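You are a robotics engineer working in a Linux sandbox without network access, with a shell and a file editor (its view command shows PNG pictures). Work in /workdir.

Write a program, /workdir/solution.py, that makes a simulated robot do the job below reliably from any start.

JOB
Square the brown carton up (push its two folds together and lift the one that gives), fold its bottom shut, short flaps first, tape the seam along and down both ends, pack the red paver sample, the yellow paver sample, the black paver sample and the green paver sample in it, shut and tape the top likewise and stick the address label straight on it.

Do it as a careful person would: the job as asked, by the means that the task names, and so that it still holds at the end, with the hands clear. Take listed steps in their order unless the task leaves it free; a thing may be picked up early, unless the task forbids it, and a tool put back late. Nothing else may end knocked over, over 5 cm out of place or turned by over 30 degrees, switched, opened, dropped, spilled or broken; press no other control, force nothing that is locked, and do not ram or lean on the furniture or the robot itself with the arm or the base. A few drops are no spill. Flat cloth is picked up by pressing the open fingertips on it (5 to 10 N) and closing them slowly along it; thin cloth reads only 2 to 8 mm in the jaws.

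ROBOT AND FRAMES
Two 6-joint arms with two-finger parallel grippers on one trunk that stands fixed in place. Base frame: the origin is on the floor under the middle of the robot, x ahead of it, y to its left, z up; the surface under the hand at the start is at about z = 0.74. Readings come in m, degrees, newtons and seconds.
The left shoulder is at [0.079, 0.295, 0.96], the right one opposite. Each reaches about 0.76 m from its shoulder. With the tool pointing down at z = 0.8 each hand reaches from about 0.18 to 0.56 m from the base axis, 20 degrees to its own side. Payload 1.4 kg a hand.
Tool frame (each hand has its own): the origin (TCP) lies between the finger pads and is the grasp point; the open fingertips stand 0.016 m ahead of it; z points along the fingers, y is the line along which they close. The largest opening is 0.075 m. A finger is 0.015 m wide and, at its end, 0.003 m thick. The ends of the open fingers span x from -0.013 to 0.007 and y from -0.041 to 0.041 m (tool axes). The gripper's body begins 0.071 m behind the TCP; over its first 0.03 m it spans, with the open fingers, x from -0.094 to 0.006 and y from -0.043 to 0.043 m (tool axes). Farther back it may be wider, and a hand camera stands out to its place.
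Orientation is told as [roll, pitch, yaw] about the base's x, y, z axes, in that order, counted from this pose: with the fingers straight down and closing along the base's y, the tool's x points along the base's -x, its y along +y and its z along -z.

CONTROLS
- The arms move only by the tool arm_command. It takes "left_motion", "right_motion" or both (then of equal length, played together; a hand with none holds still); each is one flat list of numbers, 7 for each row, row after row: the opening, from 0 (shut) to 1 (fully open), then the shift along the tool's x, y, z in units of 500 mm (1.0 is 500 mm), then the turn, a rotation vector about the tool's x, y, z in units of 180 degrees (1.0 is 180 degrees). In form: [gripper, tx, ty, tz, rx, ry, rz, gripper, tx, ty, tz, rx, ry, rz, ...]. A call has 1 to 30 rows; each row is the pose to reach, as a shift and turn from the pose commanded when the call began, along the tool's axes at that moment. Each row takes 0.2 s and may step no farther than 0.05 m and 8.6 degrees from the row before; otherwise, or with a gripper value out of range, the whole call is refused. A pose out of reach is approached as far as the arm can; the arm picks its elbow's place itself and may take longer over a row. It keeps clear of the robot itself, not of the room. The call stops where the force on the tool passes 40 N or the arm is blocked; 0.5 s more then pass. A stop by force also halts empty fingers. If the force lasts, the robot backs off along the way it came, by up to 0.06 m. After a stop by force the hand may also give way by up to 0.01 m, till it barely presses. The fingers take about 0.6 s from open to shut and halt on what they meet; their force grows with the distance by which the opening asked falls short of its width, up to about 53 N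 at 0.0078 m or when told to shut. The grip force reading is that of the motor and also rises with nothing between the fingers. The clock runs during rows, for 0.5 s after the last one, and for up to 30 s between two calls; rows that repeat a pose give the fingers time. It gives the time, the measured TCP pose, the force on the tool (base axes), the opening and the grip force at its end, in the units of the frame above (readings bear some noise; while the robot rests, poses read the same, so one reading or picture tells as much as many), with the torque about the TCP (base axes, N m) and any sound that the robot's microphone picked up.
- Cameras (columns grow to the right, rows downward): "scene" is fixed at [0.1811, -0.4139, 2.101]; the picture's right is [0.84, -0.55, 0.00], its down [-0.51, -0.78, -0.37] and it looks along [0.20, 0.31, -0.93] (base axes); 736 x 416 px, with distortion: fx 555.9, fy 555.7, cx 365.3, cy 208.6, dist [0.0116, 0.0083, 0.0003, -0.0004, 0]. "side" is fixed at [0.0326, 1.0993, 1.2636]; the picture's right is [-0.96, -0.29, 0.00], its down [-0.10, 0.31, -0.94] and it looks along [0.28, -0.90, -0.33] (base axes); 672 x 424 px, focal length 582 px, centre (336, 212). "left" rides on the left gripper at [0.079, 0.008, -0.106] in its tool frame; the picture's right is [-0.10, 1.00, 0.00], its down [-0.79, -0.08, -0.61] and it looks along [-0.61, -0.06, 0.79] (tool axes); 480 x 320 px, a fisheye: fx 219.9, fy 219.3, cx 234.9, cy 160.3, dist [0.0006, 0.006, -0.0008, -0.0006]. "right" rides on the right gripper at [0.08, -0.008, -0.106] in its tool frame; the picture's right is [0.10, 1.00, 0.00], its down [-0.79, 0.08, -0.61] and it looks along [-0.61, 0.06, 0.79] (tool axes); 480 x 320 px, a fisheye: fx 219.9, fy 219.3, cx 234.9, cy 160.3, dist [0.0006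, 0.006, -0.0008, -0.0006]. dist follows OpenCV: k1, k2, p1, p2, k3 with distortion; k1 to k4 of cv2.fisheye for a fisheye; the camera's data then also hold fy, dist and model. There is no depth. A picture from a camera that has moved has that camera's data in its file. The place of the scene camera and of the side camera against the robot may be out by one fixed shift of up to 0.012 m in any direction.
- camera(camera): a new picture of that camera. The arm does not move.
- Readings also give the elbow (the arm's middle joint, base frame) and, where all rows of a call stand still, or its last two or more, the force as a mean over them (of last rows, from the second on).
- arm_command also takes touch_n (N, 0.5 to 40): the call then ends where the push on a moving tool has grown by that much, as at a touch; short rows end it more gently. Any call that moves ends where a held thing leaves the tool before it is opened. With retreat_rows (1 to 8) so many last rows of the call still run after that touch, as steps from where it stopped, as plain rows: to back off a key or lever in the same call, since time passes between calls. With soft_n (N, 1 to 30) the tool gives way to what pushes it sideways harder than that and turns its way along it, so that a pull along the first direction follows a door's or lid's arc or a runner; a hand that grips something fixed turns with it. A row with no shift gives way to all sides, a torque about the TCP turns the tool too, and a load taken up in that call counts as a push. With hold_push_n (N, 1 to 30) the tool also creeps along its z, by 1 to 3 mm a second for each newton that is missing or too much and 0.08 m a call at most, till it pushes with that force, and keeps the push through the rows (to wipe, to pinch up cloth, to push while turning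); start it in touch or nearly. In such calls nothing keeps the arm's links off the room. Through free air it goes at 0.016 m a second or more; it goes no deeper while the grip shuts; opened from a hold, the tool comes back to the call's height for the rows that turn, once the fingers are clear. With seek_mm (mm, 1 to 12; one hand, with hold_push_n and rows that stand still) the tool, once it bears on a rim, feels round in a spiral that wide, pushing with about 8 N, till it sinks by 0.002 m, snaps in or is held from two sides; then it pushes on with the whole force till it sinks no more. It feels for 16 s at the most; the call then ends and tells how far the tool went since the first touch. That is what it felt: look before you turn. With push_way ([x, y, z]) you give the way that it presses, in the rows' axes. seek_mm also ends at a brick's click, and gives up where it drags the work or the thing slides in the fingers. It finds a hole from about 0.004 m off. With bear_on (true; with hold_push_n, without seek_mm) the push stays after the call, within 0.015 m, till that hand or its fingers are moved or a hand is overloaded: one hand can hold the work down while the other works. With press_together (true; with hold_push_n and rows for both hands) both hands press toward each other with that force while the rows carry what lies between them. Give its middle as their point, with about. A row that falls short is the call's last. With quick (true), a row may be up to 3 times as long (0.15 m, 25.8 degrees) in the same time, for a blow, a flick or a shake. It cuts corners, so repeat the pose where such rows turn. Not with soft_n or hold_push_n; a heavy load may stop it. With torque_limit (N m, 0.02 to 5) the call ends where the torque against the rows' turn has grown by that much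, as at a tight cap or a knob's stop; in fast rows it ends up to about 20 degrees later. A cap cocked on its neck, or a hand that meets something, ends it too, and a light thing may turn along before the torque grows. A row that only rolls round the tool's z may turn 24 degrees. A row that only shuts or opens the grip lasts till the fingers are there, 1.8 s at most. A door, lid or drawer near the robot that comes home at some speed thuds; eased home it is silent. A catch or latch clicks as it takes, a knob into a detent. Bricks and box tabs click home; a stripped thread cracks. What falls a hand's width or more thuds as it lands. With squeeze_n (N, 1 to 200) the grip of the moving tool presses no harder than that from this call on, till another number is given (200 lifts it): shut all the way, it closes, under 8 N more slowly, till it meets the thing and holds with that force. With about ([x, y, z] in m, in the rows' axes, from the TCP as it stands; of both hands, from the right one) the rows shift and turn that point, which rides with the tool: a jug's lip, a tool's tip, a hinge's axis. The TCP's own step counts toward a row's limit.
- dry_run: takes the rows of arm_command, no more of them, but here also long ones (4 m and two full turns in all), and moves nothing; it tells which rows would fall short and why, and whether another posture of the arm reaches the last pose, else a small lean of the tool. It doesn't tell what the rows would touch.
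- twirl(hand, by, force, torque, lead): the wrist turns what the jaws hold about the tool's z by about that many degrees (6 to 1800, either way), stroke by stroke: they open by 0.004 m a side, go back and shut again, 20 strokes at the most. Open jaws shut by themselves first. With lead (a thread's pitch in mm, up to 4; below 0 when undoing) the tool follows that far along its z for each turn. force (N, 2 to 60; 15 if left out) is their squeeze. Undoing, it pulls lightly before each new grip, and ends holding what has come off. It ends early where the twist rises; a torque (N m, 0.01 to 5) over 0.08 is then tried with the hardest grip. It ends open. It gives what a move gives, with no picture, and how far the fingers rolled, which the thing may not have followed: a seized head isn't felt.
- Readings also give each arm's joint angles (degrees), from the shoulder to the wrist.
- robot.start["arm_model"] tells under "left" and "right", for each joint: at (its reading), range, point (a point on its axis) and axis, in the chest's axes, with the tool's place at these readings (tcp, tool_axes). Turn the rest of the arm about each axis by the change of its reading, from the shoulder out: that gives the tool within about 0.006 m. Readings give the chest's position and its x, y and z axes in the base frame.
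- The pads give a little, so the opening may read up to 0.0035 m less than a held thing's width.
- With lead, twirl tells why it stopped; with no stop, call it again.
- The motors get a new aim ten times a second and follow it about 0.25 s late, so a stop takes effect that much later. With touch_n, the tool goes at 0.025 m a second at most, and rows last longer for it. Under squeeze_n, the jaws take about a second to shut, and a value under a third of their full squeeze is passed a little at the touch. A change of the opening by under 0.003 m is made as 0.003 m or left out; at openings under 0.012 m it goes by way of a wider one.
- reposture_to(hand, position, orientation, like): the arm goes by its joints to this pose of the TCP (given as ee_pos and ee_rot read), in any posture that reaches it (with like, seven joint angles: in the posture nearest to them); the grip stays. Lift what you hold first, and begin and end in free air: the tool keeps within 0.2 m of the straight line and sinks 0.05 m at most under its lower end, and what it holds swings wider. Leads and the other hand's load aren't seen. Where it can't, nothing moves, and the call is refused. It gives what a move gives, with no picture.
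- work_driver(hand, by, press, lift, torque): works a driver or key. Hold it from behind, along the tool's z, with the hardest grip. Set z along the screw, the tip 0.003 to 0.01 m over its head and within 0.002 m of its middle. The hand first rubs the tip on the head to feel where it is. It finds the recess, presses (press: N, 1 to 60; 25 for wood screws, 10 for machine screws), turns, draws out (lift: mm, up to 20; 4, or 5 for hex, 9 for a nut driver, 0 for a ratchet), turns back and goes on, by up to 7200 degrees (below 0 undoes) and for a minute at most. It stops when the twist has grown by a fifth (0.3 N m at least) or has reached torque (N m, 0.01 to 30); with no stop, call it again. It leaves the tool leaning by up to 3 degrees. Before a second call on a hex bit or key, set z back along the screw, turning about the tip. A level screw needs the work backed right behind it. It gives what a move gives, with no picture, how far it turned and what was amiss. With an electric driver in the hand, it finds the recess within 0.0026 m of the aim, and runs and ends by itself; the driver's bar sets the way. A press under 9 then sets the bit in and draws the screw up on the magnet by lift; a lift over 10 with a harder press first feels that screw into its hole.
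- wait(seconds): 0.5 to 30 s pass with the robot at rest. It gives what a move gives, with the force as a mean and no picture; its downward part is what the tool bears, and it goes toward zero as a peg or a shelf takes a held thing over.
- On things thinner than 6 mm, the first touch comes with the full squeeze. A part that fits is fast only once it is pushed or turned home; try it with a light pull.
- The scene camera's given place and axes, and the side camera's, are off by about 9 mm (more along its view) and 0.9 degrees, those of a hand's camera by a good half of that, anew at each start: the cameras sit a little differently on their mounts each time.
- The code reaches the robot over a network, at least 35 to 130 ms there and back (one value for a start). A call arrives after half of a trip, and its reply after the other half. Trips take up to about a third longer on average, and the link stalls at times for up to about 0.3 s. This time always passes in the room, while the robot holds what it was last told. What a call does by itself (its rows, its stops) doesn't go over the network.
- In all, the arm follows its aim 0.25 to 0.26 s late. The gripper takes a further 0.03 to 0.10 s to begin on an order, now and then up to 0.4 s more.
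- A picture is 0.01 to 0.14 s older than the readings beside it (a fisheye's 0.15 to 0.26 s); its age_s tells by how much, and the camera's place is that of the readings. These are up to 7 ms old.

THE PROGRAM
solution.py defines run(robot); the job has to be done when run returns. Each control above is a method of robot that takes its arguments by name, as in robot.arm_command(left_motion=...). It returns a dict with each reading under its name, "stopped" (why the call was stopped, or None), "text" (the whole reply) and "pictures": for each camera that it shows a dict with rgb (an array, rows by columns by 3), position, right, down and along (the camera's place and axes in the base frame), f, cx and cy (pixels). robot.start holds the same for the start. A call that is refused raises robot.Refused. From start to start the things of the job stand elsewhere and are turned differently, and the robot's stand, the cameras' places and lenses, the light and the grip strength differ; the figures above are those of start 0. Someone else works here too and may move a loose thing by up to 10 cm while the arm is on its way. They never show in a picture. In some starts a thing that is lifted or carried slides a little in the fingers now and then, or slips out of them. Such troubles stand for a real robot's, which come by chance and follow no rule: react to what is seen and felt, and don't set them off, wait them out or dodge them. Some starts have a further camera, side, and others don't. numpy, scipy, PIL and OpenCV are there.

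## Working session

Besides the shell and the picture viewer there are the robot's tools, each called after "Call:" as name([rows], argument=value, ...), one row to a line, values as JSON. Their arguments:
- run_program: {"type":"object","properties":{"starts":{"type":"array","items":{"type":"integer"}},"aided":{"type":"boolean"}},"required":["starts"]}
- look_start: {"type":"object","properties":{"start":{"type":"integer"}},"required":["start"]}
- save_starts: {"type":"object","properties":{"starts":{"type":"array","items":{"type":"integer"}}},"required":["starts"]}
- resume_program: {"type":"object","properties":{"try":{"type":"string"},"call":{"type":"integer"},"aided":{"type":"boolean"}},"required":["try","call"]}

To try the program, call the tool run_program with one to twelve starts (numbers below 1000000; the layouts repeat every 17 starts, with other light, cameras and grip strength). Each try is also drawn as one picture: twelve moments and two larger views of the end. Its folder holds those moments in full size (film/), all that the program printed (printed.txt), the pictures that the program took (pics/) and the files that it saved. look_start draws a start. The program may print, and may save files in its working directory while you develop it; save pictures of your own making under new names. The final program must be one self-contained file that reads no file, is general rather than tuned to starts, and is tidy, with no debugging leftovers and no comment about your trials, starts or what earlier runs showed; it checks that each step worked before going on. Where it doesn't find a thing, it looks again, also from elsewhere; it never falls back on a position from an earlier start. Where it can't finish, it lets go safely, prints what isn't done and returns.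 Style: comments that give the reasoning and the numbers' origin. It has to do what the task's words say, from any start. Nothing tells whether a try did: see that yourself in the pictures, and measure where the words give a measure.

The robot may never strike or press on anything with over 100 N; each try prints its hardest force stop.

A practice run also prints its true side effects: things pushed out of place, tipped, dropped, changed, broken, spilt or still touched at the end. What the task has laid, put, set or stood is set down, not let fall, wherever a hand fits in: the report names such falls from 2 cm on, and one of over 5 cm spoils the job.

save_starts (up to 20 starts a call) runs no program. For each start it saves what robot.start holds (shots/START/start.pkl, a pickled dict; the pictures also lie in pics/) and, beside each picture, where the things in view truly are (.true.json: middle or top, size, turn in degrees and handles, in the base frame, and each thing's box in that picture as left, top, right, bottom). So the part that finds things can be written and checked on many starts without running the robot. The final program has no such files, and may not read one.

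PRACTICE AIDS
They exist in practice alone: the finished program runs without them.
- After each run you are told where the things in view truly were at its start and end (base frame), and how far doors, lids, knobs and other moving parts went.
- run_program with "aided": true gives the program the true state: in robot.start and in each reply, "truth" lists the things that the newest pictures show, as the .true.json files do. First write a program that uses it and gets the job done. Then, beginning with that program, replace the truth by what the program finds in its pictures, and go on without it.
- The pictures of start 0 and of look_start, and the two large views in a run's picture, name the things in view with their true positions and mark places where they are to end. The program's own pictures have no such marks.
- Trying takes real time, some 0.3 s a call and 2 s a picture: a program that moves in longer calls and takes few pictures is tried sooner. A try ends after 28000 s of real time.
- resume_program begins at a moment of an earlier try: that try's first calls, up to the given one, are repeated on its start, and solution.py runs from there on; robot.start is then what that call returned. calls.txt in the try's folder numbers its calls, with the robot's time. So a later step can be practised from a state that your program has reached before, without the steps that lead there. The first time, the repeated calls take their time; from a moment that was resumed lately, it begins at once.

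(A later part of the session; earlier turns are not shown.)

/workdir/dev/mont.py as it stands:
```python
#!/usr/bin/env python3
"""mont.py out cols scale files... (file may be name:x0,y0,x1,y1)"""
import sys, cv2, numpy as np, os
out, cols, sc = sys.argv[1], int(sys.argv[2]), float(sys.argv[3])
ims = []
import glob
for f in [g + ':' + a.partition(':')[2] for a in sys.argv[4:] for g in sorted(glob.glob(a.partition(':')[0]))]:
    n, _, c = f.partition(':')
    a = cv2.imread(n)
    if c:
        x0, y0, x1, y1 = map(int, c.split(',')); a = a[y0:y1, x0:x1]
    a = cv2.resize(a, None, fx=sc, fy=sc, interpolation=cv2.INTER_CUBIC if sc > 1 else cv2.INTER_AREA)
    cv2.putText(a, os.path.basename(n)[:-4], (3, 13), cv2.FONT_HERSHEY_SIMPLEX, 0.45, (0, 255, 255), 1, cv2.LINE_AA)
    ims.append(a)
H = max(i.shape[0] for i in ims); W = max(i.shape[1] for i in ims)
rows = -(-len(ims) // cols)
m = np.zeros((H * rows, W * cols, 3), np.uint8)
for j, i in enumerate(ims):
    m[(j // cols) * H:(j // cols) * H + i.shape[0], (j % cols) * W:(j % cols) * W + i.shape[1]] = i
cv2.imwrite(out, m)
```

```bash
cd /workdir/dev; cat kin.py cam.py reg.py shape.py flaps.py
```

```text
import numpy as np
from scipy.spatial.transform import Rotation as Rot

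X, Y, Z = np.eye(3)
DOWN = np.diag([-1.0, 1.0, -1.0])   # tool axes at roll = pitch = yaw = 0


def vec(*a):
    return np.array(a, float)


def unit(v):
    return np.asarray(v, float) / np.linalg.norm(v)


def rot(axis, deg):
    x, y, z = unit(axis)
    K = np.array([[0, -z, y], [z, 0, -x], [-y, x, 0]])
    a = np.radians(deg)
    return np.eye(3) + np.sin(a) * K + (1 - np.cos(a)) * K @ K


def spin(i, deg):
    """Turns about the i-th axis, for any number of angles."""
    a, j, k = np.radians(deg), (i + 1) % 3, (i + 2) % 3
    R = np.zeros(np.shape(a) + (3, 3))
    R[..., i, i], R[..., j, j], R[..., k, k], R[..., k, j], R[..., j, k] = 1, np.cos(a), np.cos(a), np.sin(a), -np.sin(a)
    return R


def rotvec(R):
    return Rot.from_matrix(R).as_rotvec()


def from_rotvec(w):
    return Rot.from_rotvec(w).as_matrix()


def rpy_to_R(rpy):
    return Rot.from_euler('xyz', rpy, degrees=True).as_matrix() @ DOWN


def R_to_rpy(R):
    return Rot.from_matrix(R @ DOWN).as_euler('xyz', degrees=True)


def wrap(deg, period=360.0):
    return (deg + period / 2) % period - period / 2


class Pose:
    def __init__(self, p=(0, 0, 0), R=np.eye(3)):
        self.p, self.R = np.array(p, float), np.array(R, float)

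    def __matmul__(self, o):
        if isinstance(o, Pose):
            return Pose(self.p + self.R @ o.p, self.R @ o.R)
        return np.asarray(o, float) @ self.R.T + self.p

    def inv(self):
        return Pose(-self.R.T @ self.p, self.R.T)

    def shifted(self, *d):
        return Pose(self.p + np.ravel(d), self.R)

    def along(self, *d):
        return Pose(self.p + self.R @ np.ravel(d), self.R)

    def turned(self, axis, deg, about=None):
        R = rot(axis, deg)
        c = self.p if about is None else np.asarray(about, float)
        return Pose(c + R @ (self.p - c), R @ self.R)

    def toward(self, o, t):
        return Pose(self.p + t * (o.p - self.p), from_rotvec(t * rotvec(o.R @ self.R.T)) @ self.R)

    def gap(self, o):
        return np.linalg.norm(o.p - self.p), np.degrees(np.linalg.norm(rotvec(o.R @ self.R.T)))

    def __repr__(self):
        return '(%.4f %.4f %.4f | %.1f %.1f %.1f)' % (*self.p, *R_to_rpy(self.R))


class Kinematics:
    """Closed-form model of one arm; the lengths are those of robot.start['arm_model']."""
    SHOULDER, UPPER, FORE, FORE_UP, WRIST, HAND, HAND_X = 0.02, 0.264, 0.245, 0.06, 0.074, 0.1663, 0.044
    LOW = vec(-148, -88, 2, -88, 2, -118)
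    HIGH = vec(173, 118, 175, 88, 178, 118)

    def __init__(self, side):
        self.s = -1.0 if side == 'left' else 1.0    # the left arm's readings are mirrored
        self.base = vec(0.06, -0.3 * self.s, 0.96)

    def chain(self, q):
        """For any number of postures: the tool's place and axes, and a point and the axis of every joint."""
        s, q = self.s, np.moveaxis(np.asarray(q, float), -1, 0)
        R1 = spin(2, s * q[0])
        R2 = R1 @ spin(1, q[1])
        R3 = R2 @ spin(1, q[2] - 90)
        R4 = R3 @ spin(1, q[3])
        R5 = R4 @ spin(2, -s * (q[4] - 90))
        R6 = R5 @ spin(0, s * q[5]) @ spin(1, 90.0)
        p2 = self.base + R1[..., 0] * self.SHOULDER
        p3 = p2 + R2[..., 2] * self.UPPER
        p4 = p3 + R3 @ vec(self.FORE, 0, self.FORE_UP)
        p5 = p4 + R4[..., 0] * self.WRIST
        points = np.stack([self.base + 0 * p2, p2, p3, p4, p5, p5], -2)
        axes = np.stack([s * R1[..., 2], R1[..., 1], R1[..., 1], R1[..., 1], -s * R4[..., 2], s * R5[..., 0]], -2)
        return p5 + R6 @ vec(self.HAND_X, 0, self.HAND), R6, points, axes

    def frames(self, q):
        p, R, points, axes = self.chain(q)
        return Pose(p, R), points, axes

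    def forward(self, q):
        return self.frames(q)[0]

    def jacobian(self, q):
        tool, points, axes = self.frames(q)
        return np.vstack([np.cross(axes, tool.p - points).T, axes.T])

    def inverse(self, T):
        """Joint angles (elbow up), or None where the wrist is out of reach; limits are not applied."""
        s = self.s
        w = T @ vec(-self.HAND_X, 0, -self.HAND) - self.base
        a1 = np.degrees(np.arctan2(w[1], w[0]))
        R1 = rot(Z, a1)
        z = R1.T @ T.R[:, 2]
        a5 = np.degrees(np.arcsin(np.clip(z[1], -1, 1)))
        pitch = np.degrees(np.arctan2(-z[2], z[0]))
        pitch = wrap(pitch - 45) + 45
        R5 = R1 @ rot(Y, pitch) @ rot(Z, a5)
        y = R5.T @ T.R[:, 1]
        a6 = np.degrees(np.arctan2(y[2], y[1]))
        r = np.hypot(w[0], w[1]) - self.SHOULDER - self.WRIST * np.cos(np.radians(pitch))
        h = w[2] + self.WRIST * np.sin(np.radians(pitch))
        fore = np.hypot(self.FORE, self.FORE_UP)
        d = np.hypot(r, h)
        c = (d * d - self.UPPER ** 2 - fore ** 2) / (2 * self.UPPER * fore)
        if abs(c) > 1:
            return None
        bend = np.arccos(c)
        q2 = np.degrees(np.arctan2(r, h) - np.arctan2(fore * np.sin(bend), self.UPPER + fore * c))
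        q3 = np.degrees(bend + np.arctan2(self.FORE_UP, self.FORE))
        return vec(s * a1, q2, q3, pitch + 90 - q2 - q3, 90 - s * a5, s * a6)

    def room(self, q):
        """Degrees to the nearest joint limit or to the stretched elbow, where the arm has no lift."""
        return np.minimum(np.minimum(q - self.LOW, self.HIGH - q).min(-1), 0.6 * (q[..., 2] - 22))

    def margin(self, T):
        q = self.inverse(T)
        return -99.0 if q is None else self.room(q)
import cv2
from kin import *

TABLE = 0.74


class Picture:
    """A picture with its lens and its pose (x right, y down, z along the view)."""

    def __init__(self, d):
        self.rgb = np.asarray(d['rgb'])
        self.f = vec(d['f'], d.get('fy', d['f']))
        self.c = vec(d['cx'], d['cy'])
        self.fisheye = d.get('model') == 'fisheye'
        self.dist = np.asarray(d.get('dist', np.zeros(5)), float)
        axes = Rot.from_matrix(np.column_stack([d['right'], d['down'], d['along']])).as_matrix()
        self.pose = Pose(d['position'], axes)
        self.size = self.rgb.shape[1::-1]

    def lens(self, P):
        """Pixels of points given in the camera's own frame."""
        x, y, z = P[..., 0], P[..., 1], P[..., 2]
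        k = self.dist
        if self.fisheye:
            r = np.hypot(x, y) + 1e-12
            a = np.arctan2(r, z)
            a2 = a * a
            s = a * (1 + a2 * (k[0] + a2 * (k[1] + a2 * (k[2] + a2 * k[3])))) / r
            u, v = x * s, y * s
        else:
            z = np.maximum(z, 1e-3)
            x, y = x / z, y / z
            r2 = np.minimum(x * x + y * y, 1.5)
            s = 1 + r2 * (k[0] + r2 * (k[1] + r2 * k[4]))
            u = x * s + 2 * k[2] * x * y + k[3] * (r2 + 2 * x * x)
            v = y * s + k[2] * (r2 + 2 * y * y) + 2 * k[3] * x * y
        return np.stack([u, v], -1) * self.f + self.c

    def project(self, P, pose=None):
        pose = pose or self.pose
        return self.lens((np.asarray(P, float) - pose.p) @ pose.R)

    def local_rays(self, uv):
        uv = np.asarray(uv, float)
        want = (uv - self.c) / self.f
        n = want.copy()
        for _ in range(5):
            if self.fisheye:
                a = np.linalg.norm(n, axis=-1, keepdims=True) + 1e-12
                d = np.concatenate([n * np.sin(a) / a, np.cos(a)], -1)
            else:
                d = np.concatenate([n, np.ones_like(n[..., :1])], -1)
            n = n + want - (self.lens(d) - self.c) / self.f
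        return d / np.linalg.norm(d, axis=-1, keepdims=True)

    def on_level(self, uv, z, pose=None):
        pose = pose or self.pose
        d = self.local_rays(uv) @ pose.R.T
        return pose.p + d * ((z - pose.p[2]) / d[..., 2])[..., None]

    def sample(self, image, P, pose=None):
        uv = self.project(P, pose).astype(np.float32)
        return cv2.remap(image, uv[..., 0], uv[..., 1], cv2.INTER_LINEAR)


class Grid:
    """A map of the table: rows run along base x, columns along base y."""

    def __init__(self, step=0.002, x=(0.15, 0.90), y=(-0.80, 0.55)):
        self.step, self.origin = step, vec(x[0], y[0])
        self.xy = np.stack(np.meshgrid(np.arange(*x, step), np.arange(*y, step), indexing='ij'), -1)

    def points(self, z):
        return np.concatenate([self.xy, np.full(self.xy.shape[:2] + (1,), z)], -1)

    def world(self, rc, z):
        xy = self.origin + np.asarray(rc, float) * self.step
        return np.concatenate([xy, np.full(xy.shape[:-1] + (1,), z)], -1)

    def cell(self, P):
        return (np.asarray(P)[..., :2] - self.origin) / self.step
from cam import *
from scipy.optimize import least_squares


def blur(a, s):
    return cv2.GaussianBlur(a, (0, 0), s)


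def disc(r):
    return cv2.getStructuringElement(cv2.MORPH_ELLIPSE, (2 * r + 1, 2 * r + 1))


def erode(m, r):
    return cv2.erode(m.astype(np.uint8), disc(r)) > 0


def dilate(m, r):
    return cv2.dilate(m.astype(np.uint8), disc(r)) > 0


def log_colour(rgb):
    """Log brightness, green against magenta, and red against blue: a colour cast only shifts them."""
    L = np.log(rgb.astype(np.float32) + 6)
    return np.stack([L.mean(-1), L[..., 1] - (L[..., 0] + L[..., 2]) / 2, L[..., 0] - L[..., 2]], -1)


def table_mask(C):
    """Where a map shows the bare table: its green paint and the grey patches worn into it."""
    S = blur(C, 1.0)
    green = (S[..., 1] > 0.11) & (S[..., 0] > 3.9) & (np.abs(S[..., 2]) < 0.45)
    if green.sum() < 300:
        return green
    L, g, rb = np.median(S[green], 0)
    near = blur(green.astype(np.float32), 12) > 0.08
    ok = (np.abs(S[..., 0] - L) < 0.33) & (S[..., 1] > g - 0.27) & (S[..., 1] < g + 0.12) & (np.abs(S[..., 2] - rb - 0.04) < 0.17)
    ok = cv2.morphologyEx((ok & near).astype(np.uint8), cv2.MORPH_CLOSE, disc(2))
    return erode(ok, 3)


def texture(picture, grid, pose=None):
    pose = pose or picture.pose
    P = grid.points(TABLE)
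    C = log_colour(picture.sample(picture.rgb, P, pose))
    mask = table_mask(C)
    rise = pose.p[2] - TABLE
    if picture.fisheye:
        mask &= np.linalg.norm(P[..., :2] - pose.p[:2], axis=-1) < 1.6 * rise
    w = mask.astype(np.float32)
    F = []
    for k, fine, coarse in ((0, 0.9, 4.0), (1, 1.3, 7.0)):
        d = blur(C[..., k] * w, fine) / (blur(w, fine) + 1e-6) - blur(C[..., k] * w, coarse) / (blur(w, coarse) + 1e-6)
        s = d[mask].std() if mask.any() else 1.0
        F.append(np.clip(d / s, -3, 3) * w)
    return np.stack(F, -1), mask


def match_patches(F, mask, ref, half, reach, stride):
    """Cells of F and the cells of ref that look like them."""
    out = []
    n = half + reach
    ref = cv2.copyMakeBorder(ref, n, n, n, n, cv2.BORDER_CONSTANT)
    for r in range(half, F.shape[0] - half, stride):
        for c in range(half, F.shape[1] - half, stride):
            m = mask[r - half:r + half + 1, c - half:c + half + 1]
            if m.mean() < 0.5:
                continue
            t = F[r - half:r + half + 1, c - half:c + half + 1]
            s = cv2.matchTemplate(ref[r:r + 2 * n + 1, c:c + 2 * n + 1], t, cv2.TM_CCORR)
            e = cv2.matchTemplate((ref[r:r + 2 * n + 1, c:c + 2 * n + 1] ** 2).sum(-1), m.astype(np.float32), cv2.TM_CCORR)
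            s = s / np.sqrt((t * t).sum() * np.maximum(e, m.sum() * 0.8))
            i, j = np.unravel_index(s.argmax(), s.shape)
            if s[i, j] < 0.3 or not (0 < i < 2 * reach and 0 < j < 2 * reach):
                continue
            di = (s[i + 1, j] - s[i - 1, j]) / (4 * s[i, j] - 2 * s[i + 1, j] - 2 * s[i - 1, j])
            dj = (s[i, j + 1] - s[i, j - 1]) / (4 * s[i, j] - 2 * s[i, j + 1] - 2 * s[i, j - 1])
            mr, mc = np.argwhere(m).mean(0) - half
            out.append((r + mr, c + mc, r + mr + i + di - reach, c + mc + j + dj - reach, s[i, j]))
    return np.array(out).reshape(-1, 5)


def nudged(pose, x):
    return Pose(pose.p + x[:3], from_rotvec(x[3:6]) @ pose.R)


def locate(picture, ref, grid, guess=None, near=False):
    """True pose of a hand camera over the table map ref, and the pairs (pixel, table point) behind it."""
    guess = guess or picture.pose
    pose = guess
    for half, reach, stride, tol in ((12, 6, 12, 0.003), (12, 3, 10, 0.0018)) if near else ((16, 28, 14, 0.008), (12, 8, 12, 0.003)):
        F, mask = texture(picture, grid, pose)
        m = match_patches(F, mask, ref, half, reach, stride)
        if len(m) < 8:
            return None
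        uv = picture.project(grid.world(m[:, :2], TABLE), pose)
        P = grid.world(m[:, 2:4], TABLE)
        keep = np.ones(len(m), bool)
        if reach > 10:
            _, inl = cv2.estimateAffinePartial2D(m[:, :2].copy(), m[:, 2:4].copy(), ransacReprojThreshold=tol / grid.step)
            keep = inl.ravel() > 0
        rays = picture.local_rays(uv)

        def miss(x):
            T = nudged(guess, x)
            d = rays @ T.R.T
            return (T.p + d * ((TABLE - T.p[2]) / d[:, 2])[:, None] - P)[:, :2]
        x = np.r_[pose.p - guess.p, rotvec(pose.R @ guess.R.T)]
        x = least_squares(lambda x: np.r_[miss(x)[keep].ravel() / tol * 2, x[:3] / 0.03, x[3:] / 0.12], x, loss='cauchy', x_scale=0.01).x
        pose = nudged(guess, x)
        err = np.linalg.norm(miss(x), axis=1)
        keep = err < tol
    return pose, uv[keep], P[keep], len(m), np.median(err)
from core import *


def hand_balls(width):
    """The hand as balls (x, y, z, radius) in its tool frame."""
    h = width / 2
    finger = [(-0.003, 0.002, 0.012, 0.004), (-0.004, 0.003, -0.005, 0.006), (-0.002, 0.007, -0.03, 0.007), (-0.025, 0.007, -0.03, 0.007),
              (-0.004, 0.013, -0.06, 0.011), (-0.04, 0.012, -0.055, 0.011), (-0.08, 0.013, -0.07, 0.011)]
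    balls = [(x, s * (h + y), z, r) for x, y, z, r in finger for s in (-1, 1)]
    balls += [(x, y, -0.086, 0.015) for x in (-0.009, -0.044, -0.079) for y in (-0.03, 0, 0.03)]
    balls += [(-0.044, 0, -0.125, 0.033), (-0.044, 0, -0.166, 0.042), (0.083, 0, -0.112, 0.02), (0.05, 0, -0.115, 0.01), (0.02, 0, -0.115, 0.012)]
    return np.array(balls)


def placed(T, balls):
    return np.c_[T @ balls[:, :3], balls[:, 3]]


def arm_balls(kin, T, width):
    q = kin.inverse(T)
    if q is None:
        return placed(T, hand_balls(width))
    P = kin.frames(q)[1]
    links = [(*(a + t * (b - a)), 0.042) for a, b in ((P[1], P[2]), (P[2], P[3])) for t in np.linspace(0.15, 1, 6)]
    return np.r_[placed(T, hand_balls(width)), links]


GUN_BALLS = np.array([(0, 0, z, 0.013) for z in (-0.014, 0.014)] + [(-0.105 + 0.03 * np.cos(a), 0.06 + 0.03 * np.sin(a), 0, 0.03) for a in np.arange(8) * np.pi / 4]
                     + [(x, 0.033, 0, 0.018) for x in np.linspace(-0.28, -0.17, 5)] + [(-0.04, 0.018, z, 0.018) for z in (-0.012, 0.012)])


def between(a, b):
    return (np.linalg.norm(a[:, None, :3] - b[:, :3], axis=-1) - a[:, None, 3] - b[:, 3]).min()


def from_block(balls, T, half):
    d = np.abs(T.inv() @ balls[:, :3]) - half
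    return np.linalg.norm(np.maximum(d, 0), axis=1) + np.minimum(d.max(1), 0) - balls[:, 3]


def aim(azimuth, dip, roll=0.0):
    """Tool axes with the fingers pointing toward azimuth, dip degrees below the level; at roll 0 they close level and the camera is below."""
    return rot(Z, azimuth) @ rot(Y, dip - 90) @ DOWN @ rot(Z, roll)


def tip_at(p, R):
    return Pose(np.asarray(p) - R @ TIP, R)
from plan import *

LONG, WIDE, FLAP = 0.112, 0.0766, 0.075     # half length and half width to the walls' middles; a flap's depth
SIDES = {'right': 0, 'far': 90, 'left': 180, 'near': -90}


def hinge(side, angle, H):
    """Frame on a flap's hinge, z up the flap; at angle 0 (standing) it has the box's axes."""
    turn = Pose(R=rot(Z, SIDES[side]))
    return turn @ Pose((LONG if side in ('left', 'right') else WIDE, 0, H), rot(Y, -angle)) @ turn.inv()


def on_flap(side, angle, H, radius, across, R, off=0.004):
    """Hand with its tip on the outer face of a flap, and the direction in which it pushes."""
    F, out = hinge(side, angle, H), rot(Z, SIDES[side]) @ X
    return tip_at(F @ (off * out + across * np.abs(np.cross(Z, out)) + radius * Z), R), -F.R @ out


def pinch(side, angle, H, radius=0.05):
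    return hinge(side, angle, H) @ Pose((-0.06, 0, radius), aim(0, 50))


def fork(H, tilt, rise=0.0, out=0.0):
    """Jaws, 0.04 m open, astride the near flap. They tilt about the spot where the inner fingertip holds the left short flap down:
    well away from the slit beside that flap, where it would wedge, and close to its hinge, where it bears hard enough not to slip."""
    return Pose((0, 0.036 - WIDE, H - 0.009), rot(X, -tilt)) @ tip_at((-0.086, -0.023 - out, 0.006 + rise), aim(0, 38))


def straddle(H, y=0.0, rise=0.0):
    return tip_at((-0.07, y, H + 0.008 + rise), aim(0, 45))
```

```bash
cd /workdir/dev; cat see.py harness.py ed.py; cat show.py
```

```text
from flaps import *
from collections import namedtuple
from scipy.optimize import minimize

# Lowest and highest log_colour of each kind of surface, counted from the table's green.
COLOURS = {'card': ((-1.6, -0.24, 0.28), (0.5, 0.02, 1.4)), 'red': ((-1.3, -0.9, 0.34), (0.4, -0.24, 1.6)),
           'yellow': ((-0.8, 0.02, 0.5), (0.7, 0.4, 1.6)), 'green': ((-0.9, 0.07, -0.15), (0.4, 0.4, 0.3)),
           'black': ((-1.7, -0.3, -0.07), (-0.24, -0.09, 0.2)), 'white': ((0.35, -0.3, -0.25), (2, 0, 0.25)),
           'table': ((-0.75, -0.22, -0.13), (0.35, 0.07, 0.25))}
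BLEND = vec(0.12, 0.05, 0.1)


def likeness(picture, kind):
    low, high = (np.float32(v) for v in COLOURS[kind])
    inside = (np.minimum(picture.colour - low, high - picture.colour) / np.float32(BLEND)).min(-1)
    return np.clip(inside + 0.5, 0, 1)


def evidence(picture, kind):
    """+1 where a pixel speaks for a thing of that kind, -1 where against it, 0 where an arm is in the way."""
    own = likeness(picture, kind)
    against = np.minimum(likeness(picture, 'table'), 1 - own) if kind == 'card' else 1 - own
    return (own - against) * picture.free


def table_green(pictures):
    grid, found = Grid(0.004), []
    for p in pictures:
        C = blur(log_colour(p.sample(p.rgb, grid.points(TABLE))), 1.0)
        C = C[table_mask(C) & (np.linalg.norm(grid.xy - p.pose.p[:2], axis=-1) < 1.6 * (p.pose.p[2] - TABLE))]
        found.append(C[C[:, 1] >= np.median(C[:, 1])] if len(C) else C)
    return np.median(np.concatenate(found), 0)


def prepare(picture, green, balls):
    """Colours counted from the table's, and the pixels that the arms (balls) leave free."""
    C = log_colour(picture.rgb) - np.float32(green)
    S = blur(C, 2.0)
    table = (np.abs(S[..., 1]) < 0.04) & (np.abs(S[..., 2]) < 0.07)
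    if picture.fisheye and table.mean() > 0.03:     # the hand cameras set their exposure anew for each picture
        C[..., 0] -= np.percentile(S[..., 0][table], 55)
    near = np.linalg.norm(balls[:, None, :3] - balls[:, :3], axis=-1) < 0.05
    balls = ((balls[:, None] + balls) / 2)[np.triu(near)]
    local = picture.pose.inv() @ balls[:, :3]
    dist = np.linalg.norm(local, axis=1)
    free = np.ones(C.shape[:2], np.uint8)
    for (u, v), r, d, z in zip(picture.lens(local), balls[:, 3], dist, local[:, 2]):
        if z > 0.25 * d and d > r + 0.03:
            cv2.circle(free, (int(u), int(v)), int(picture.f[0] * (r + 0.004 + 0.006 * d) / d * 1.1), 0, -1)
    if picture.fisheye:
        v, u = np.indices(free.shape)
        free[np.hypot(u - picture.c[0], v - picture.c[1]) > 1.03 * picture.f[0]] = 0
    picture.colour, picture.free = C, free.astype(np.float32)
    return picture


def on_table(x, y, yaw):
    return Pose((x, y, TABLE), rot(Z, yaw))


def yaw_of(T):
    return np.degrees(np.arctan2(T.R[1, 0], T.R[0, 0]))


def brick(x, y, z):
    return np.array([(a, b, c) for a in x for b in y for c in z])


def drum(x, y, r, z):
    return np.array([(x + r * np.cos(a), y + r * np.sin(a), c) for a in np.arange(16) * np.pi / 8 for c in z])


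# Things as lists of convex parts, standing on z = 0.
PAVER = [brick((-0.0375, 0.0375), (-0.0225, 0.0225), (0, 0.035))]
LABEL = [brick((-0.057, 0.057), (-0.038, 0.038), (0.075,))]
GUN = [drum(-0.105, 0.06, 0.037, (0.055,)), brick((-0.295, -0.164), (0.022, 0.044), (0.013, 0.045))]
FLAT = [brick((-0.11, 0.26), (-0.124, 0.124), (0, 0.007))]


def lying(corner):
    """The opened carton on its front wall; corner is the angle at its left fold."""
    a = np.radians(np.clip(corner, 2, 110))
    top = 0.153 * vec(np.cos(a), 0, np.sin(a))
    floor = brick((-LONG, LONG), (-0.124, 0.124), (0,))
    return [np.r_[floor, floor + top]]


def standing(H, flaps, corner=90):
    """Four walls up to H, and those flaps that stand or lean at a given angle."""
    skew = np.array([[1, 0, 0], [np.cos(np.radians(corner)), np.sin(np.radians(corner)), 0], [0, 0, 1]])
    parts = []
    for side, turn in SIDES.items():
        out, across = ((LONG, WIDE) if turn % 180 == 0 else (WIDE, LONG))
        R = rot(Z, turn)
        parts.append(brick((out - 0.0015, out + 0.0015), (-across, across), (0, H)) @ R.T)
        if side in flaps:
            parts.append(hinge(side, flaps[side], H) @ (brick((-0.0015, 0.0015), (0.003 - across, across - 0.003), (0, FLAP)) @ R.T))
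    if not flaps:
        parts = [np.concatenate(parts)]
    return [p @ skew for p in parts]


class Window:
    """A picture's evidence as a plain pinhole camera at its place sees it, aimed at a ball of the room."""

    def __init__(self, picture, kind, centre, radius, step):
        z = centre - picture.pose.p
        d = np.linalg.norm(z)
        x = unit(np.cross(picture.pose.R[:, 1], z))
        self.pose, self.f = Pose(picture.pose.p, np.column_stack([x, np.cross(z / d, x), z / d])), d / step
        self.half = int(self.f * min(radius / np.sqrt(max(d * d - radius * radius, 1e-6)), 1.5))
        v, u = np.indices((2 * self.half + 1,) * 2) - self.half
        self.image = picture.sample(evidence(picture, kind), self.pose @ np.stack([u, v, 0 * u + self.f], -1))

    def cover(self, parts):
        mask = np.zeros(self.image.shape, np.uint8)
        for part in parts:
            P = (part - self.pose.p) @ self.pose.R
            uv = (P[:, :2] / np.maximum(P[:, 2:], 0.01) * self.f + self.half) * 16
            cv2.fillConvexPoly(mask, cv2.convexHull(uv.astype(np.int32)), 1, shift=4)
        return mask > 0


Fit = namedtuple('Fit', 'pose values share area')


def fit(pictures, kind, shape, guess, extra=(), reach=0.03):
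    """Pose on the table at which shape(*extra) best covers the pixels of its kind; extra holds (guess, spread) in degrees.
    Also gives the extra values and the share of the thing's visible pixels that have its colour."""
    parts = shape(*(e[0] for e in extra))
    points = np.concatenate(parts)
    centre = (points.min(0) + points.max(0)) / 2
    size = np.linalg.norm(points - centre, axis=1).max()
    step = 0.0005 + size / 200
    windows = [Window(p, kind, guess @ centre, size + reach, step) for p in pictures]
    scale = vec(0.01, 0.01, np.degrees(0.01 / size), *(e[1] for e in extra))

    def place(z):
        x = z * scale
        return guess @ Pose().turned(Z, x[2], centre).shifted(x[0], x[1], 0), x[3:] + [e[0] for e in extra]

    def covered(z):
        T, values = place(z)
        placed_parts = [T @ p for p in (shape(*values) if extra else parts)]
        return np.concatenate([w.image[w.cover(placed_parts)] for w in windows])

    # What the pictures leave open stays near the guess: a step of one scale costs as much as a strip 1 mm wide along the thing.
    cost = lambda z: (np.hypot(z, 0.3).sum() * size * 0.001 / step ** 2) - covered(z).sum()
    z = np.zeros(len(scale))
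    for wide in (reach / 0.02, 0.5):
        z = minimize(cost, z, method='Nelder-Mead', options=dict(initial_simplex=np.r_[[z], z + wide * np.eye(len(z))], xatol=0.03, fatol=1e9)).x
    w = covered(z)
    return Fit(*place(z), w[w > 0].sum() / max(np.abs(w).sum(), 0.2 * len(w) / len(windows), 1), w.sum() * step ** 2)


def search(pictures, kind, parts, turns, allowed, skip=()):
    """Best place for a thing, by the outline of its top, among the places that allowed(xy) passes; skip lists blocks that it cannot be in."""
    grid = Grid(0.004, (0.12, 0.85))
    P = grid.points(TABLE + max(p[:, 2].max() for p in parts))
    total, count = 0, 0.3
    for p in pictures:
        steep = np.float32(np.linalg.norm(P[..., :2] - p.pose.p[:2], axis=-1) < 1.2 * (p.pose.p[2] - P[0, 0, 2]))
        total, count = total + p.sample(evidence(p, kind), P) * steep, count + p.sample(p.free, P) * steep
    seen = np.float32(total / count)
    for T, half in skip:
        seen[(np.abs((P - T.p) @ T.R)[..., :2] < half[:2]).all(-1)] = -0.3
    n = int(max(np.linalg.norm(p[:, :2], axis=1).max() for p in parts) / grid.step) + 5
    best, barred = [], ~allowed(grid.xy)
    for yaw in turns:
        inside = np.zeros((2 * n + 1,) * 2, np.uint8)
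        for p in parts:
            cv2.fillConvexPoly(inside, cv2.convexHull(np.int32(np.round((p @ rot(Z, yaw).T)[:, 1::-1] / grid.step)) + n), 1)
        ring = np.float32(dilate(inside, 4) & ~dilate(inside, 1))
        score = cv2.filter2D(seen, -1, inside / np.float32(inside.sum()) - 0.6 * ring / ring.sum(), borderType=cv2.BORDER_CONSTANT) - 9 * barred
        best.append((score.max(), *grid.xy[np.unravel_index(score.argmax(), score.shape)], yaw))
    return on_table(*max(best)[1:])


def table_limits(scene):
    """x of the table's near edge (the first row of the map that is largely green) and of the white board behind the work."""
    grid = Grid(0.004, (0.12, 0.9), (-0.45, 0.3))
    P, x = grid.points(TABLE), grid.xy[:, 0, 0]
    green = scene.sample(np.float32(blur(scene.colour, 1.0)[..., 1] > -0.08), P).mean(1)
    white = scene.sample(likeness(scene, 'white') * scene.free, P)[:, grid.xy[0, :, 1] < -0.03].mean(1)
    edge = x[np.argmax(green > 0.25)]
    return edge, np.r_[x[(white > 0.15) & (x > edge + 0.35)], edge + 0.5].min()
"""Practice harness: logs, extra pictures, checkpoints."""
import sys, glob, os
os.environ.setdefault('OMP_NUM_THREADS', '1')
sys.path.insert(0, '/workdir/dev')
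import job, core, see
from job import *
from dbg import *
from xh import body
cv2.setNumThreads(1)
HELP = ('look', 'travel', 'park', 'release', 'roll', 'look', 'views', 'carrying', '<lambda>', '<listcomp>', 'place_hands')
def where():
    f = sys._getframe(1)
    while f and (not f.f_code.co_filename.endswith('job.py') or f.f_code.co_name in HELP): f = f.f_back
    return f'{f.f_code.co_name}:{f.f_lineno}' if f else '?'
def xyz(T): return '(%.3f %.3f %.0f)' % (*T.p[:2], yaw_of(T))
def true_pose(name, near):
    T = S['truth'] or []
    key = dict(label='address label', carton='brown carton', gun='red tape gun').get(name, 'paver sample')
    c = [t for t in T if t['name'] == key]
    if not c: return None
    t = min(c, key=lambda t: np.linalg.norm(np.array(t['centre'][:2]) - near.p[:2]))
    P = on_table(*t['centre'][:2], t['yaw'] + 90 * (name not in ('gun', 'carton')))
    return (P.along(0.1415, -0.051, 0) if name == 'gun' else P), t.get('tilt'), t['centre'][2]
J = dict(snaps={}, job=None)
_move, _spot, _box, _fit = Rig.move, Job.spot_in, Job.see_box, job.fit
def move(rig, paths, *a, **kw):
    j, w = J['job'], where(); heard = len(rig.heard)
    try: stop = _move(rig, paths, *a, **kw)
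    except Failed as e: say(w, 'EXC', e); raise
    B = j.box or Pose()
    txt = [f"{a.side[0]} e{(B.R.T @ (a.at.p - a.goal.p) * 1000).round().astype(int)} F{(B.R.T @ a.force).round().astype(int)} w{a.width * 1000:.1f}" for a in rig.arms if a in paths or np.abs(getattr(a.goal, 'bears', (0 * Z,))[0]).max() > 0]
    if not w.startswith('survey'): say(w, *txt, 'STOP ' + stop[:90] if stop else '', rig.heard[heard:][:60])
    for key, cams in J['snaps'].items():
        if w.startswith(key): look(j, w.replace(':', ''), *cams)
    return stop
def look(j, tag, *cams):
    cams = [c for c in cams or ('side',) if c != 'side' or 'side' in J['cams']] or ['scene']
    snap(j.rig, tag, *cams)
    b = body()
    say('  snap', tag, b and xyz(b)[:-1] + ' z%.0f)' % (1000 * thing('brown carton left wall')['centre'][2]), angles())
def spot_in(j, pictures, name):
    ok = _spot(j, pictures, name)
    t = name in j.at and true_pose(name, j.at[name])
    say('  SEE', name, ok, name in j.at and xyz(j.at[name]), t and ('err', ((j.at[name].p - t[0].p)[:2] * 1000).round().astype(int), round(wrap(yaw_of(j.at[name]) - yaw_of(t[0]), 180)), 'tilt', t[1]), 'share %.2f' % J['share'])
    return ok
def fit_(pictures, kind, shape, guess, extra=(), **kw):
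    r = _fit(pictures, kind, shape, guess, extra, **kw); J['share'] = r[2]
    if kind == 'white' and where().startswith('label'): say('  LABEL', xyz(J['job'].box.inv() @ r[0]), 'share %.2f' % r[2], thing('address label'))
    if extra:
        b = body(); c = thing('brown carton')
        say('  FIT', where(), 'guess', xyz(guess), 'got', xyz(r[0]), np.round(r[1]), 'share %.2f' % r[2], 'true', b and xyz(b), c and (c['centre'], c['yaw'], c['tilt']), 'wall', wall()[0], angles())
    return r
Rig.move, Job.spot_in, job.fit = move, spot_in, fit_
def plan_of(j):
    out = []
    for name, step in j.steps():
        out += [(name + ' short', j.fold_short_flaps), (name + ' long', j.fold_long_flaps)] if step == j.shut else [(name, step)]
    return out
def make(last=99, snaps={}, hook=None, ends=('scene', 'side')):
    @guarded
    def run(robot):
        J['snaps'], first = snaps, 0
        if robot.start.get('time_s', 0) > 0:
            key = np.r_[robot.start['time_s'], robot.start['left_ee_pos'], robot.start['right_ee_pos']]
            found = min(glob.glob('/workdir/runs/*/ck_*.key'), key=lambda f: np.abs(np.loadtxt(f) - key).max())
            run_, name = found.split('/')[-2], found.split('/')[-1][3:-4]
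            j = restore(run_, name, robot); first = int(name); J['cams'] = j.cams; say('resumed', found, np.abs(np.loadtxt(found) - key).max())
        else:
            j = S['obj'] = Job(robot); j.cams = J['cams'] = list(robot.start['pictures'])
        J['job'] = j
        for a in j.rig.arms: a.unsure = getattr(a, 'unsure', False)
        for k, v in vars(Job(robot)).items(): vars(j).setdefault(k, v)
        if hook: hook(j)
        for i, (name, step) in list(enumerate(plan_of(j)))[first:last + 1]:
            say('=== STEP', i, name)
            try: step()
            except Exception as e:
                print('FAILED', i, name, [f'{f.name}:{f.lineno}' for f in traceback.extract_tb(e.__traceback__) if f.filename.endswith('job.py')], repr(e)[:120])
                say(traceback.format_exc()[-500:]); look(j, 'fail', 'scene', 'side', 'left', 'right'); checkpoint('crash', j)
                return
            if name.startswith('tape') and J.get('legs'):
                L = j.rig.left; L.opening = 1
                try: j.travel(L, j.box @ tip_at((-0.17, 0, j.H + 0.04), aim(0, 55))); look(j, 'leg%02d' % i, 'left'); j.park(L)
                except Failed as e: say('no leg view', e)
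            if i: look(j, 'end%02d' % i, *ends)
            r = j.rig.call('wait', seconds=0.5)
            checkpoint('%02d' % (i + 1), j); np.savetxt('ck_%02d.key' % (i + 1), np.r_[r['time_s'], r['left_ee_pos'], r['right_ee_pos']])
        print('done to', i)
    return run
def sub(path, old, new, cnt=1):
    s = open(path).read()
    assert s.count(old) >= 1, (path, old[:70])
    open(path, 'w').write(s.replace(old, new) if cnt == 0 else s.replace(old, new, cnt))
def between(path, a, b, new):
    s = open(path).read(); i = s.index(a); j = s.index(b, i)
    open(path, 'w').write(s[:i] + new + s[j:])
J, SEE, C, FL, PL, SH = ('/workdir/dev/%s.py' % n for n in ('job', 'see', 'core', 'flaps', 'plan', 'shape'))
"""Compact view of a run's log: python dev/show.py RUN [from-regex] [max lines]"""
import sys, re, glob
d = sorted(glob.glob('/workdir/runs/' + (sys.argv[1] if len(sys.argv) > 1 else '') + '*'))[-1]
lines = open(d + '/log.txt').read().split('\n'); pat = sys.argv[2] if len(sys.argv) > 2 else ''; n = int(sys.argv[3]) if len(sys.argv) > 3 else 200
i = next((i for i, l in enumerate(lines) if re.search(pat, l)), 0); out = []
def flaps(l):
    v = dict(re.findall(r'(\w+)=(-?\d+)', l))
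    return ' '.join(f'{k}{v[k]}' for k in ('lw', 'rbf', 'lbf', 'fbf', 'Kbf', 'rtf', 'ltf', 'ftf', 'Ktf') if k in v and (abs(int(v[k])) > 2 or k == 'lw'))
for l in lines[i:]:
    if not l.startswith('[') or 'checkpoint' in l and 'crash' in l or 'Traceback' in l: continue
    l = re.sub(r'\[ +', '[', re.sub(r' +', ' ', l))
    if ' snap ' in l:
        m = re.search(r'\((.*?)\)', l); t = ' | ' + (m.group(1).replace('0.', '.') if m else '') + ' ' + flaps(l)
        if out: out[-1] += t
        continue
    if ' ODD ' in l and 'stopped' in l: continue
    if ' FIT ' in l: l = re.sub(r' wall .*', '', l)[:150].replace('0.', '.')
    out.append(l.replace('fold_right_flap', 'SR').replace('fold_left_flap', 'SL').replace('fold_long_flaps', 'G').replace("('err', array(", 'err').replace(' w0.0', '').rstrip()[:190])
print(d); print('\n'.join(out[:n]))
```

```bash
cd /workdir; python dev/show.py 083_start105 "STEP 10" 40; ls runs/083_start105 | head -80 | tr '\n' ' '
```

```text
/workdir/runs/083_start105
[318|663] === STEP 10 pack the black paver
[319|663] SEE black True (0.603 -0.827 1) err[198, -639]), 59, 'tilt', 0) share 0.97
[321|672] nudge:446 l e[1 -3 -2] F[1 -1 -1]
[323|681] nudge:448 r e[-6 1 -18] F[4 1 -2]
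[324|685] nudge:450 r e[-1 -2 1] F[-2 1 -2]
[325|685] SEE black True (0.604 -0.837 -38) err[199, -649]), 20, 'tilt', 0) share 0.99
[327|694] nudge:448 r e[-8 -1 -19] F[1 1 -1]
[328|699] nudge:450 r e[-2 2 -2] F[1 -1 1]
[329|699] SEE black True (0.607 -0.839 -92) err[202, -651]), -34, 'tilt', 0) share 0.99
[331|706] nudge:448 r e[0 0 0] F[7 2 -2] STOP stopped in row 7 (right hand): the force on the tool passed its limit at 40 N (the reading
[332|708] nudge:448 r e[-5 -1 -14] F[7 1 -3]
[333|709] nudge:448 r e[0 1 14] F[-6 -1 3]
[335|713] nudge:448 r e[0 0 0] F[7 3 0] STOP stopped in row 13 (right hand): the force on the tool passed its limit at 40 N (the readin
[336|715] nudge:448 r e[-4 -2 -15] F[5 2 -3]
[337|716] nudge:448 r e[-1 -8 -10] F[2 1 -1]
[339|720] nudge:448 r e[0 0 0] F[7 2 1] STOP stopped in row 12 (right hand): the force on the tool passed its limit at 40 N (the readin
[340|722] nudge:448 r e[-2 -9 -14] F[6 2 -3]
[340|722] e_paver |  
[344|722] end real 1350
calls.txt ck_01.key ck_01.pkl ck_02.key ck_02.pkl ck_03.key ck_03.pkl ck_04.key ck_04.pkl ck_05.key ck_05.pkl ck_06.key ck_06.pkl ck_07.key ck_07.pkl ck_08.key ck_08.pkl ck_09.key ck_09.pkl ck_10.key ck_10.pkl ck_crash.pkl film film.png log.txt p004__scene.pk p004__scene.png p006__left.pk p006__left.png p007__right.pk p007__right.png p009__left.pk p009__left.png p010__right.pk p010__right.png p012__left.pk p012__left.png p013__right.pk p013__right.png p015__left.pk p015__left.png p016__right.pk p016__right.png p018__left.pk p018__left.png p019__right.pk p019__right.png p021__left.pk p021__left.png p022__right.pk p022__right.png p024__left.pk p024__left.png p025__right.pk p025__right.png p027__left.pk p027__left.png p028__right.pk p028__right.png p030__left.pk p030__left.png p031__right.pk p031__right.png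 p034__scene.pk p034__scene.png p036__scene.pk p036__scene.png p037__left.pk p037__left.png p049__scene.pk p049__scene.png p050__left.pk p050__left.png p053__scene.pk p053__scene.png p054__right.pk p054__right.png p067__scene.pk p067__scene.png p068__right.pk 
```

```bash
cd /workdir; python dev/show.py 083_start108 "STEP 7" 40; ls runs/083_start108 | tr '\n' ' '
```

```text
/workdir/runs/083_start108
[201|416] === STEP 7 turn the carton upright
[203|416] FIT see_box:185 guess (.428 -.146 -51) got (.428 -.147 -51) [-. 9.] share .99 true None ([.37, -.194, .864], -51.0, 90)
[204|422] clasp:953 l e[1 -2 2] F[0 0 1]
[206|430] clasp:953 r e[-1 1 7] F[-2 -1 0]
[207|431] clasp:954 l e[1 0 3] F[-3 -1 0] r e[-4 -4 -11] F[4 2 -3]
[208|432] clasp:955 l e[1 -3 3] F[-2 -1 0] r e[3 1 0] F[4 2 -1]
[209|434] clasp:955 l e[-2 0 0] F[-1 0 2] r e[-1 -2 -3] F[2 1 -2]
[210|436] clasp:956 l e[-1 2 2] F[-11 0 1] r e[-4 0 -2] F[11 2 -2]
[211|439] swing_over:972 l e[0 0 0] F[-1 0 -1] r e[0 0 0] F[0 1 1] STOP stopped in row 11 (left hand): the arm was blocked; the commanded pose is now the measured
[213|443] swing_over:975 l e[34 -1 38] F[2 1 0] r e[-37 -8 9] F[3 1 -1]
[214|448] swing_over:976 l e[53 3 73] F[-1 0 5] r e[-37 -2 20] F[3 0 2]
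[215|450] swing_over:977 l e[44 6 62] F[-2 0 11] r e[-4 2 13] F[-3 -2 1]
[216|455] swing_over:980 r e[-3 0 2] F[-1 -1 0]
[218|463] turn_over:987 l e[-1 -1 8] F[-6 -1 -1]
[221|464] FIT see_box:185 guess (.420 -.115 -56) got (.486 .022 -79) [. 9.] share .94 true (.476 -.022 -19) ([.473, -.021, .742], -19.0, 0
[222|468] turn_over:990 l e[20 -5 14] F[4 1 2]
[223|469] turn_over:992 l e[3 -1 -7] F[6 6 2]
[224|475] clasp:953 l e[0 -2 -6] F[0 0 -2]
[225|480] clasp:953 r e[-1 1 1] F[0 -3 1]
[226|481] clasp:954 l e[0 -1 -3] F[0 2 -1] r e[0 3 1] F[1 1 0]
[227|483] clasp:955 l e[-1 -4 -3] F[0 2 -1] r e[0 1 -1] F[0 0 0]
[228|484] clasp:955 l e[2 2 -1] F[0 2 -1] r e[1 -3 -4] F[-1 1 -1]
[229|486] clasp:956 l e[23 0 15] F[-1 1 -1] r e[-34 -17 2] F[0 -2 -2]
[230|489] swing_over:972 l e[21 -8 4] F[0 -1 -3] r e[-33 -18 -1] F[0 1 -1]
[232|496] swing_over:975 l e[28 16 39] F[-1 1 -2] r e[-34 -25 14] F[-2 -2 0]
[233|501] swing_over:976 l e[33 17 44] F[-1 -1 3] r e[-36 -26 9] F[-2 -2 1]
[234|503] swing_over:977 l e[0 -2 -5] F[1 1 -3] r e[-1 1 6] F[1 2 2]
[235|508] swing_over:980 r e[-3 -1 -1] F[2 -1 2]
[236|515] turn_over:987 l e[-3 -3 2] F[-7 -1 -2]
[238|515] FIT see_box:185 guess (.420 -.115 -56) got (.465 -.066 4) [. 9.] share .94 true (.474 -.112 7) ([.471, -.112, .742], 7.0, 0)
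[239|519] turn_over:990 l e[2 -8 17] F[4 -6 5]
[240|520] turn_over:992 l e[1 3 2] F[-6 7 -2]
[242|531] clasp:953 l e[19 32 17] F[0 -4 -2]
[242|531] v): |  lw87 rbf90 lbf90 fbf90 Kbf90
[246|531] end real 1047
calls.txt ck_01.key ck_01.pkl ck_02.key ck_02.pkl ck_03.key ck_03.pkl ck_04.key ck_04.pkl ck_05.key ck_05.pkl ck_06.key ck_06.pkl ck_07.key ck_07.pkl ck_crash.pkl film film.png log.txt p004__scene.pk p004__scene.png p006__left.pk p006__left.png p007__right.pk p007__right.png p009__left.pk p009__left.png p010__right.pk p010__right.png p012__left.pk p012__left.png p013__right.pk p013__right.png p015__left.pk p015__left.png p016__right.pk p016__right.png p018__left.pk p018__left.png p019__right.pk p019__right.png p021__left.pk p021__left.png p022__right.pk p022__right.png p024__left.pk p024__left.png p025__right.pk p025__right.png p027__left.pk p027__left.png p028__right.pk p028__right.png p030__left.pk p030__left.png p031__right.pk p031__right.png p035__scene.pk p035__scene.png p036__right.pk p036__right.png p051__scene.pk p051__scene.png p052__right.pk p052__right.png p053_end01_scene.pk p053_end01_scene.png p055__scene.pk p055__scene.png p058__scene.pk p058__scene.png p061__scene.pk p061__scene.png p062__left.pk p062__left.png p063__right.pk p063__right.png p070__scene.pk p070__scene.png p071__right.pk p071__right.png p078__scene.pk p078__scene.png p079__left.pk p079__left.png p080_end02_scene.pk p080_end02_scene.png p089_end03_scene.pk p089_end03_scene.png p092__scene.pk p092__scene.png p093__left.pk p093__left.png p108__scene.pk p108__scene.png p119_end04_scene.pk p119_end04_scene.png p122__scene.pk p122__scene.png p123__left.pk p123__left.png p127__scene.pk p127__scene.png p136__scene.pk p136__scene.png p137__left.pk p137__left.png p146__scene.pk p146__scene.png p150__scene.pk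 p150__scene.png p152_end05_scene.pk p152_end05_scene.png p156__scene.pk p156__scene.png p157__right.pk p157__right.png p168__scene.pk p168__scene.png p169__right.pk p169__right.png p187__scene.pk p187__scene.png p195__scene.pk p195__scene.png p196__right.pk p196__right.png p198_leg06_left.pk p198_leg06_left.png p200_end06_scene.pk p200_end06_scene.png p202__scene.pk p202__scene.png p203__left.pk p203__left.png p220__scene.pk p220__scene.png p221__left.pk p221__left.png p237__scene.pk p237__scene.png p238__left.pk p238__left.png p243_fail_scene.pk p243_fail_scene.png p244_fail_side.pk p244_fail_side.png p245_fail_left.pk p245_fail_left.png p246_fail_right.pk p246_fail_right.png pics printed.txt solution.py trace.txt 
```

```bash
cd /workdir; grep -h "SEE black" runs/083_start105/log.txt | cut -c1-150; grep -n "blocked" runs/083_start108/trace.txt | cut -c1-400; grep -c blocked runs/08[0-3]*/trace.txt | grep -v ":0"
```

```text
[32|48]   SEE black True (0.602 -0.827 0) ('err', array([ 219, -901]), -84, 'tilt', 0) share 0.97
[319|663]   SEE black True (0.603 -0.827 1) ('err', array([ 198, -639]), 59, 'tilt', 0) share 0.97
[325|685]   SEE black True (0.604 -0.837 -38) ('err', array([ 199, -649]), 20, 'tilt', 0) share 0.99
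[329|699]   SEE black True (0.607 -0.839 -92) ('err', array([ 202, -651]), -34, 'tilt', 0) share 0.99
211:211 arm_command {} time_s: 439.2; left_ee_pos: [0.3349, -0.0686, 0.9117]; left_ee_rot: [-41.2, 4.3, 55.1]; left_ft_force: [-0.2, 1.0, -0.7]; left_ft_torque: [-0.11, 0.0, -0.01]; left_grip_width: 0.0; left_grasp_force: 35.3; left_joint angles: [50.6, 11.9, 0.0, 122.7, 4.6, 97.1, 104.6]; left_elbow: [0.1068, 0.2429, 1.218]; right_ee_pos: [0.4911, -0.2596, 0.9138]; right_ee_rot: [45.5, -29.2, 19.
runs/083_start108/trace.txt:1
runs/083_start112/trace.txt:1
```

```bash
cd /workdir; python dev/mont.py v/a.png 2 1.0 "runs/083_start105/p004__scene.png" "runs/083_start105/p*_end09_scene.png"
```

```text
(no output)
```

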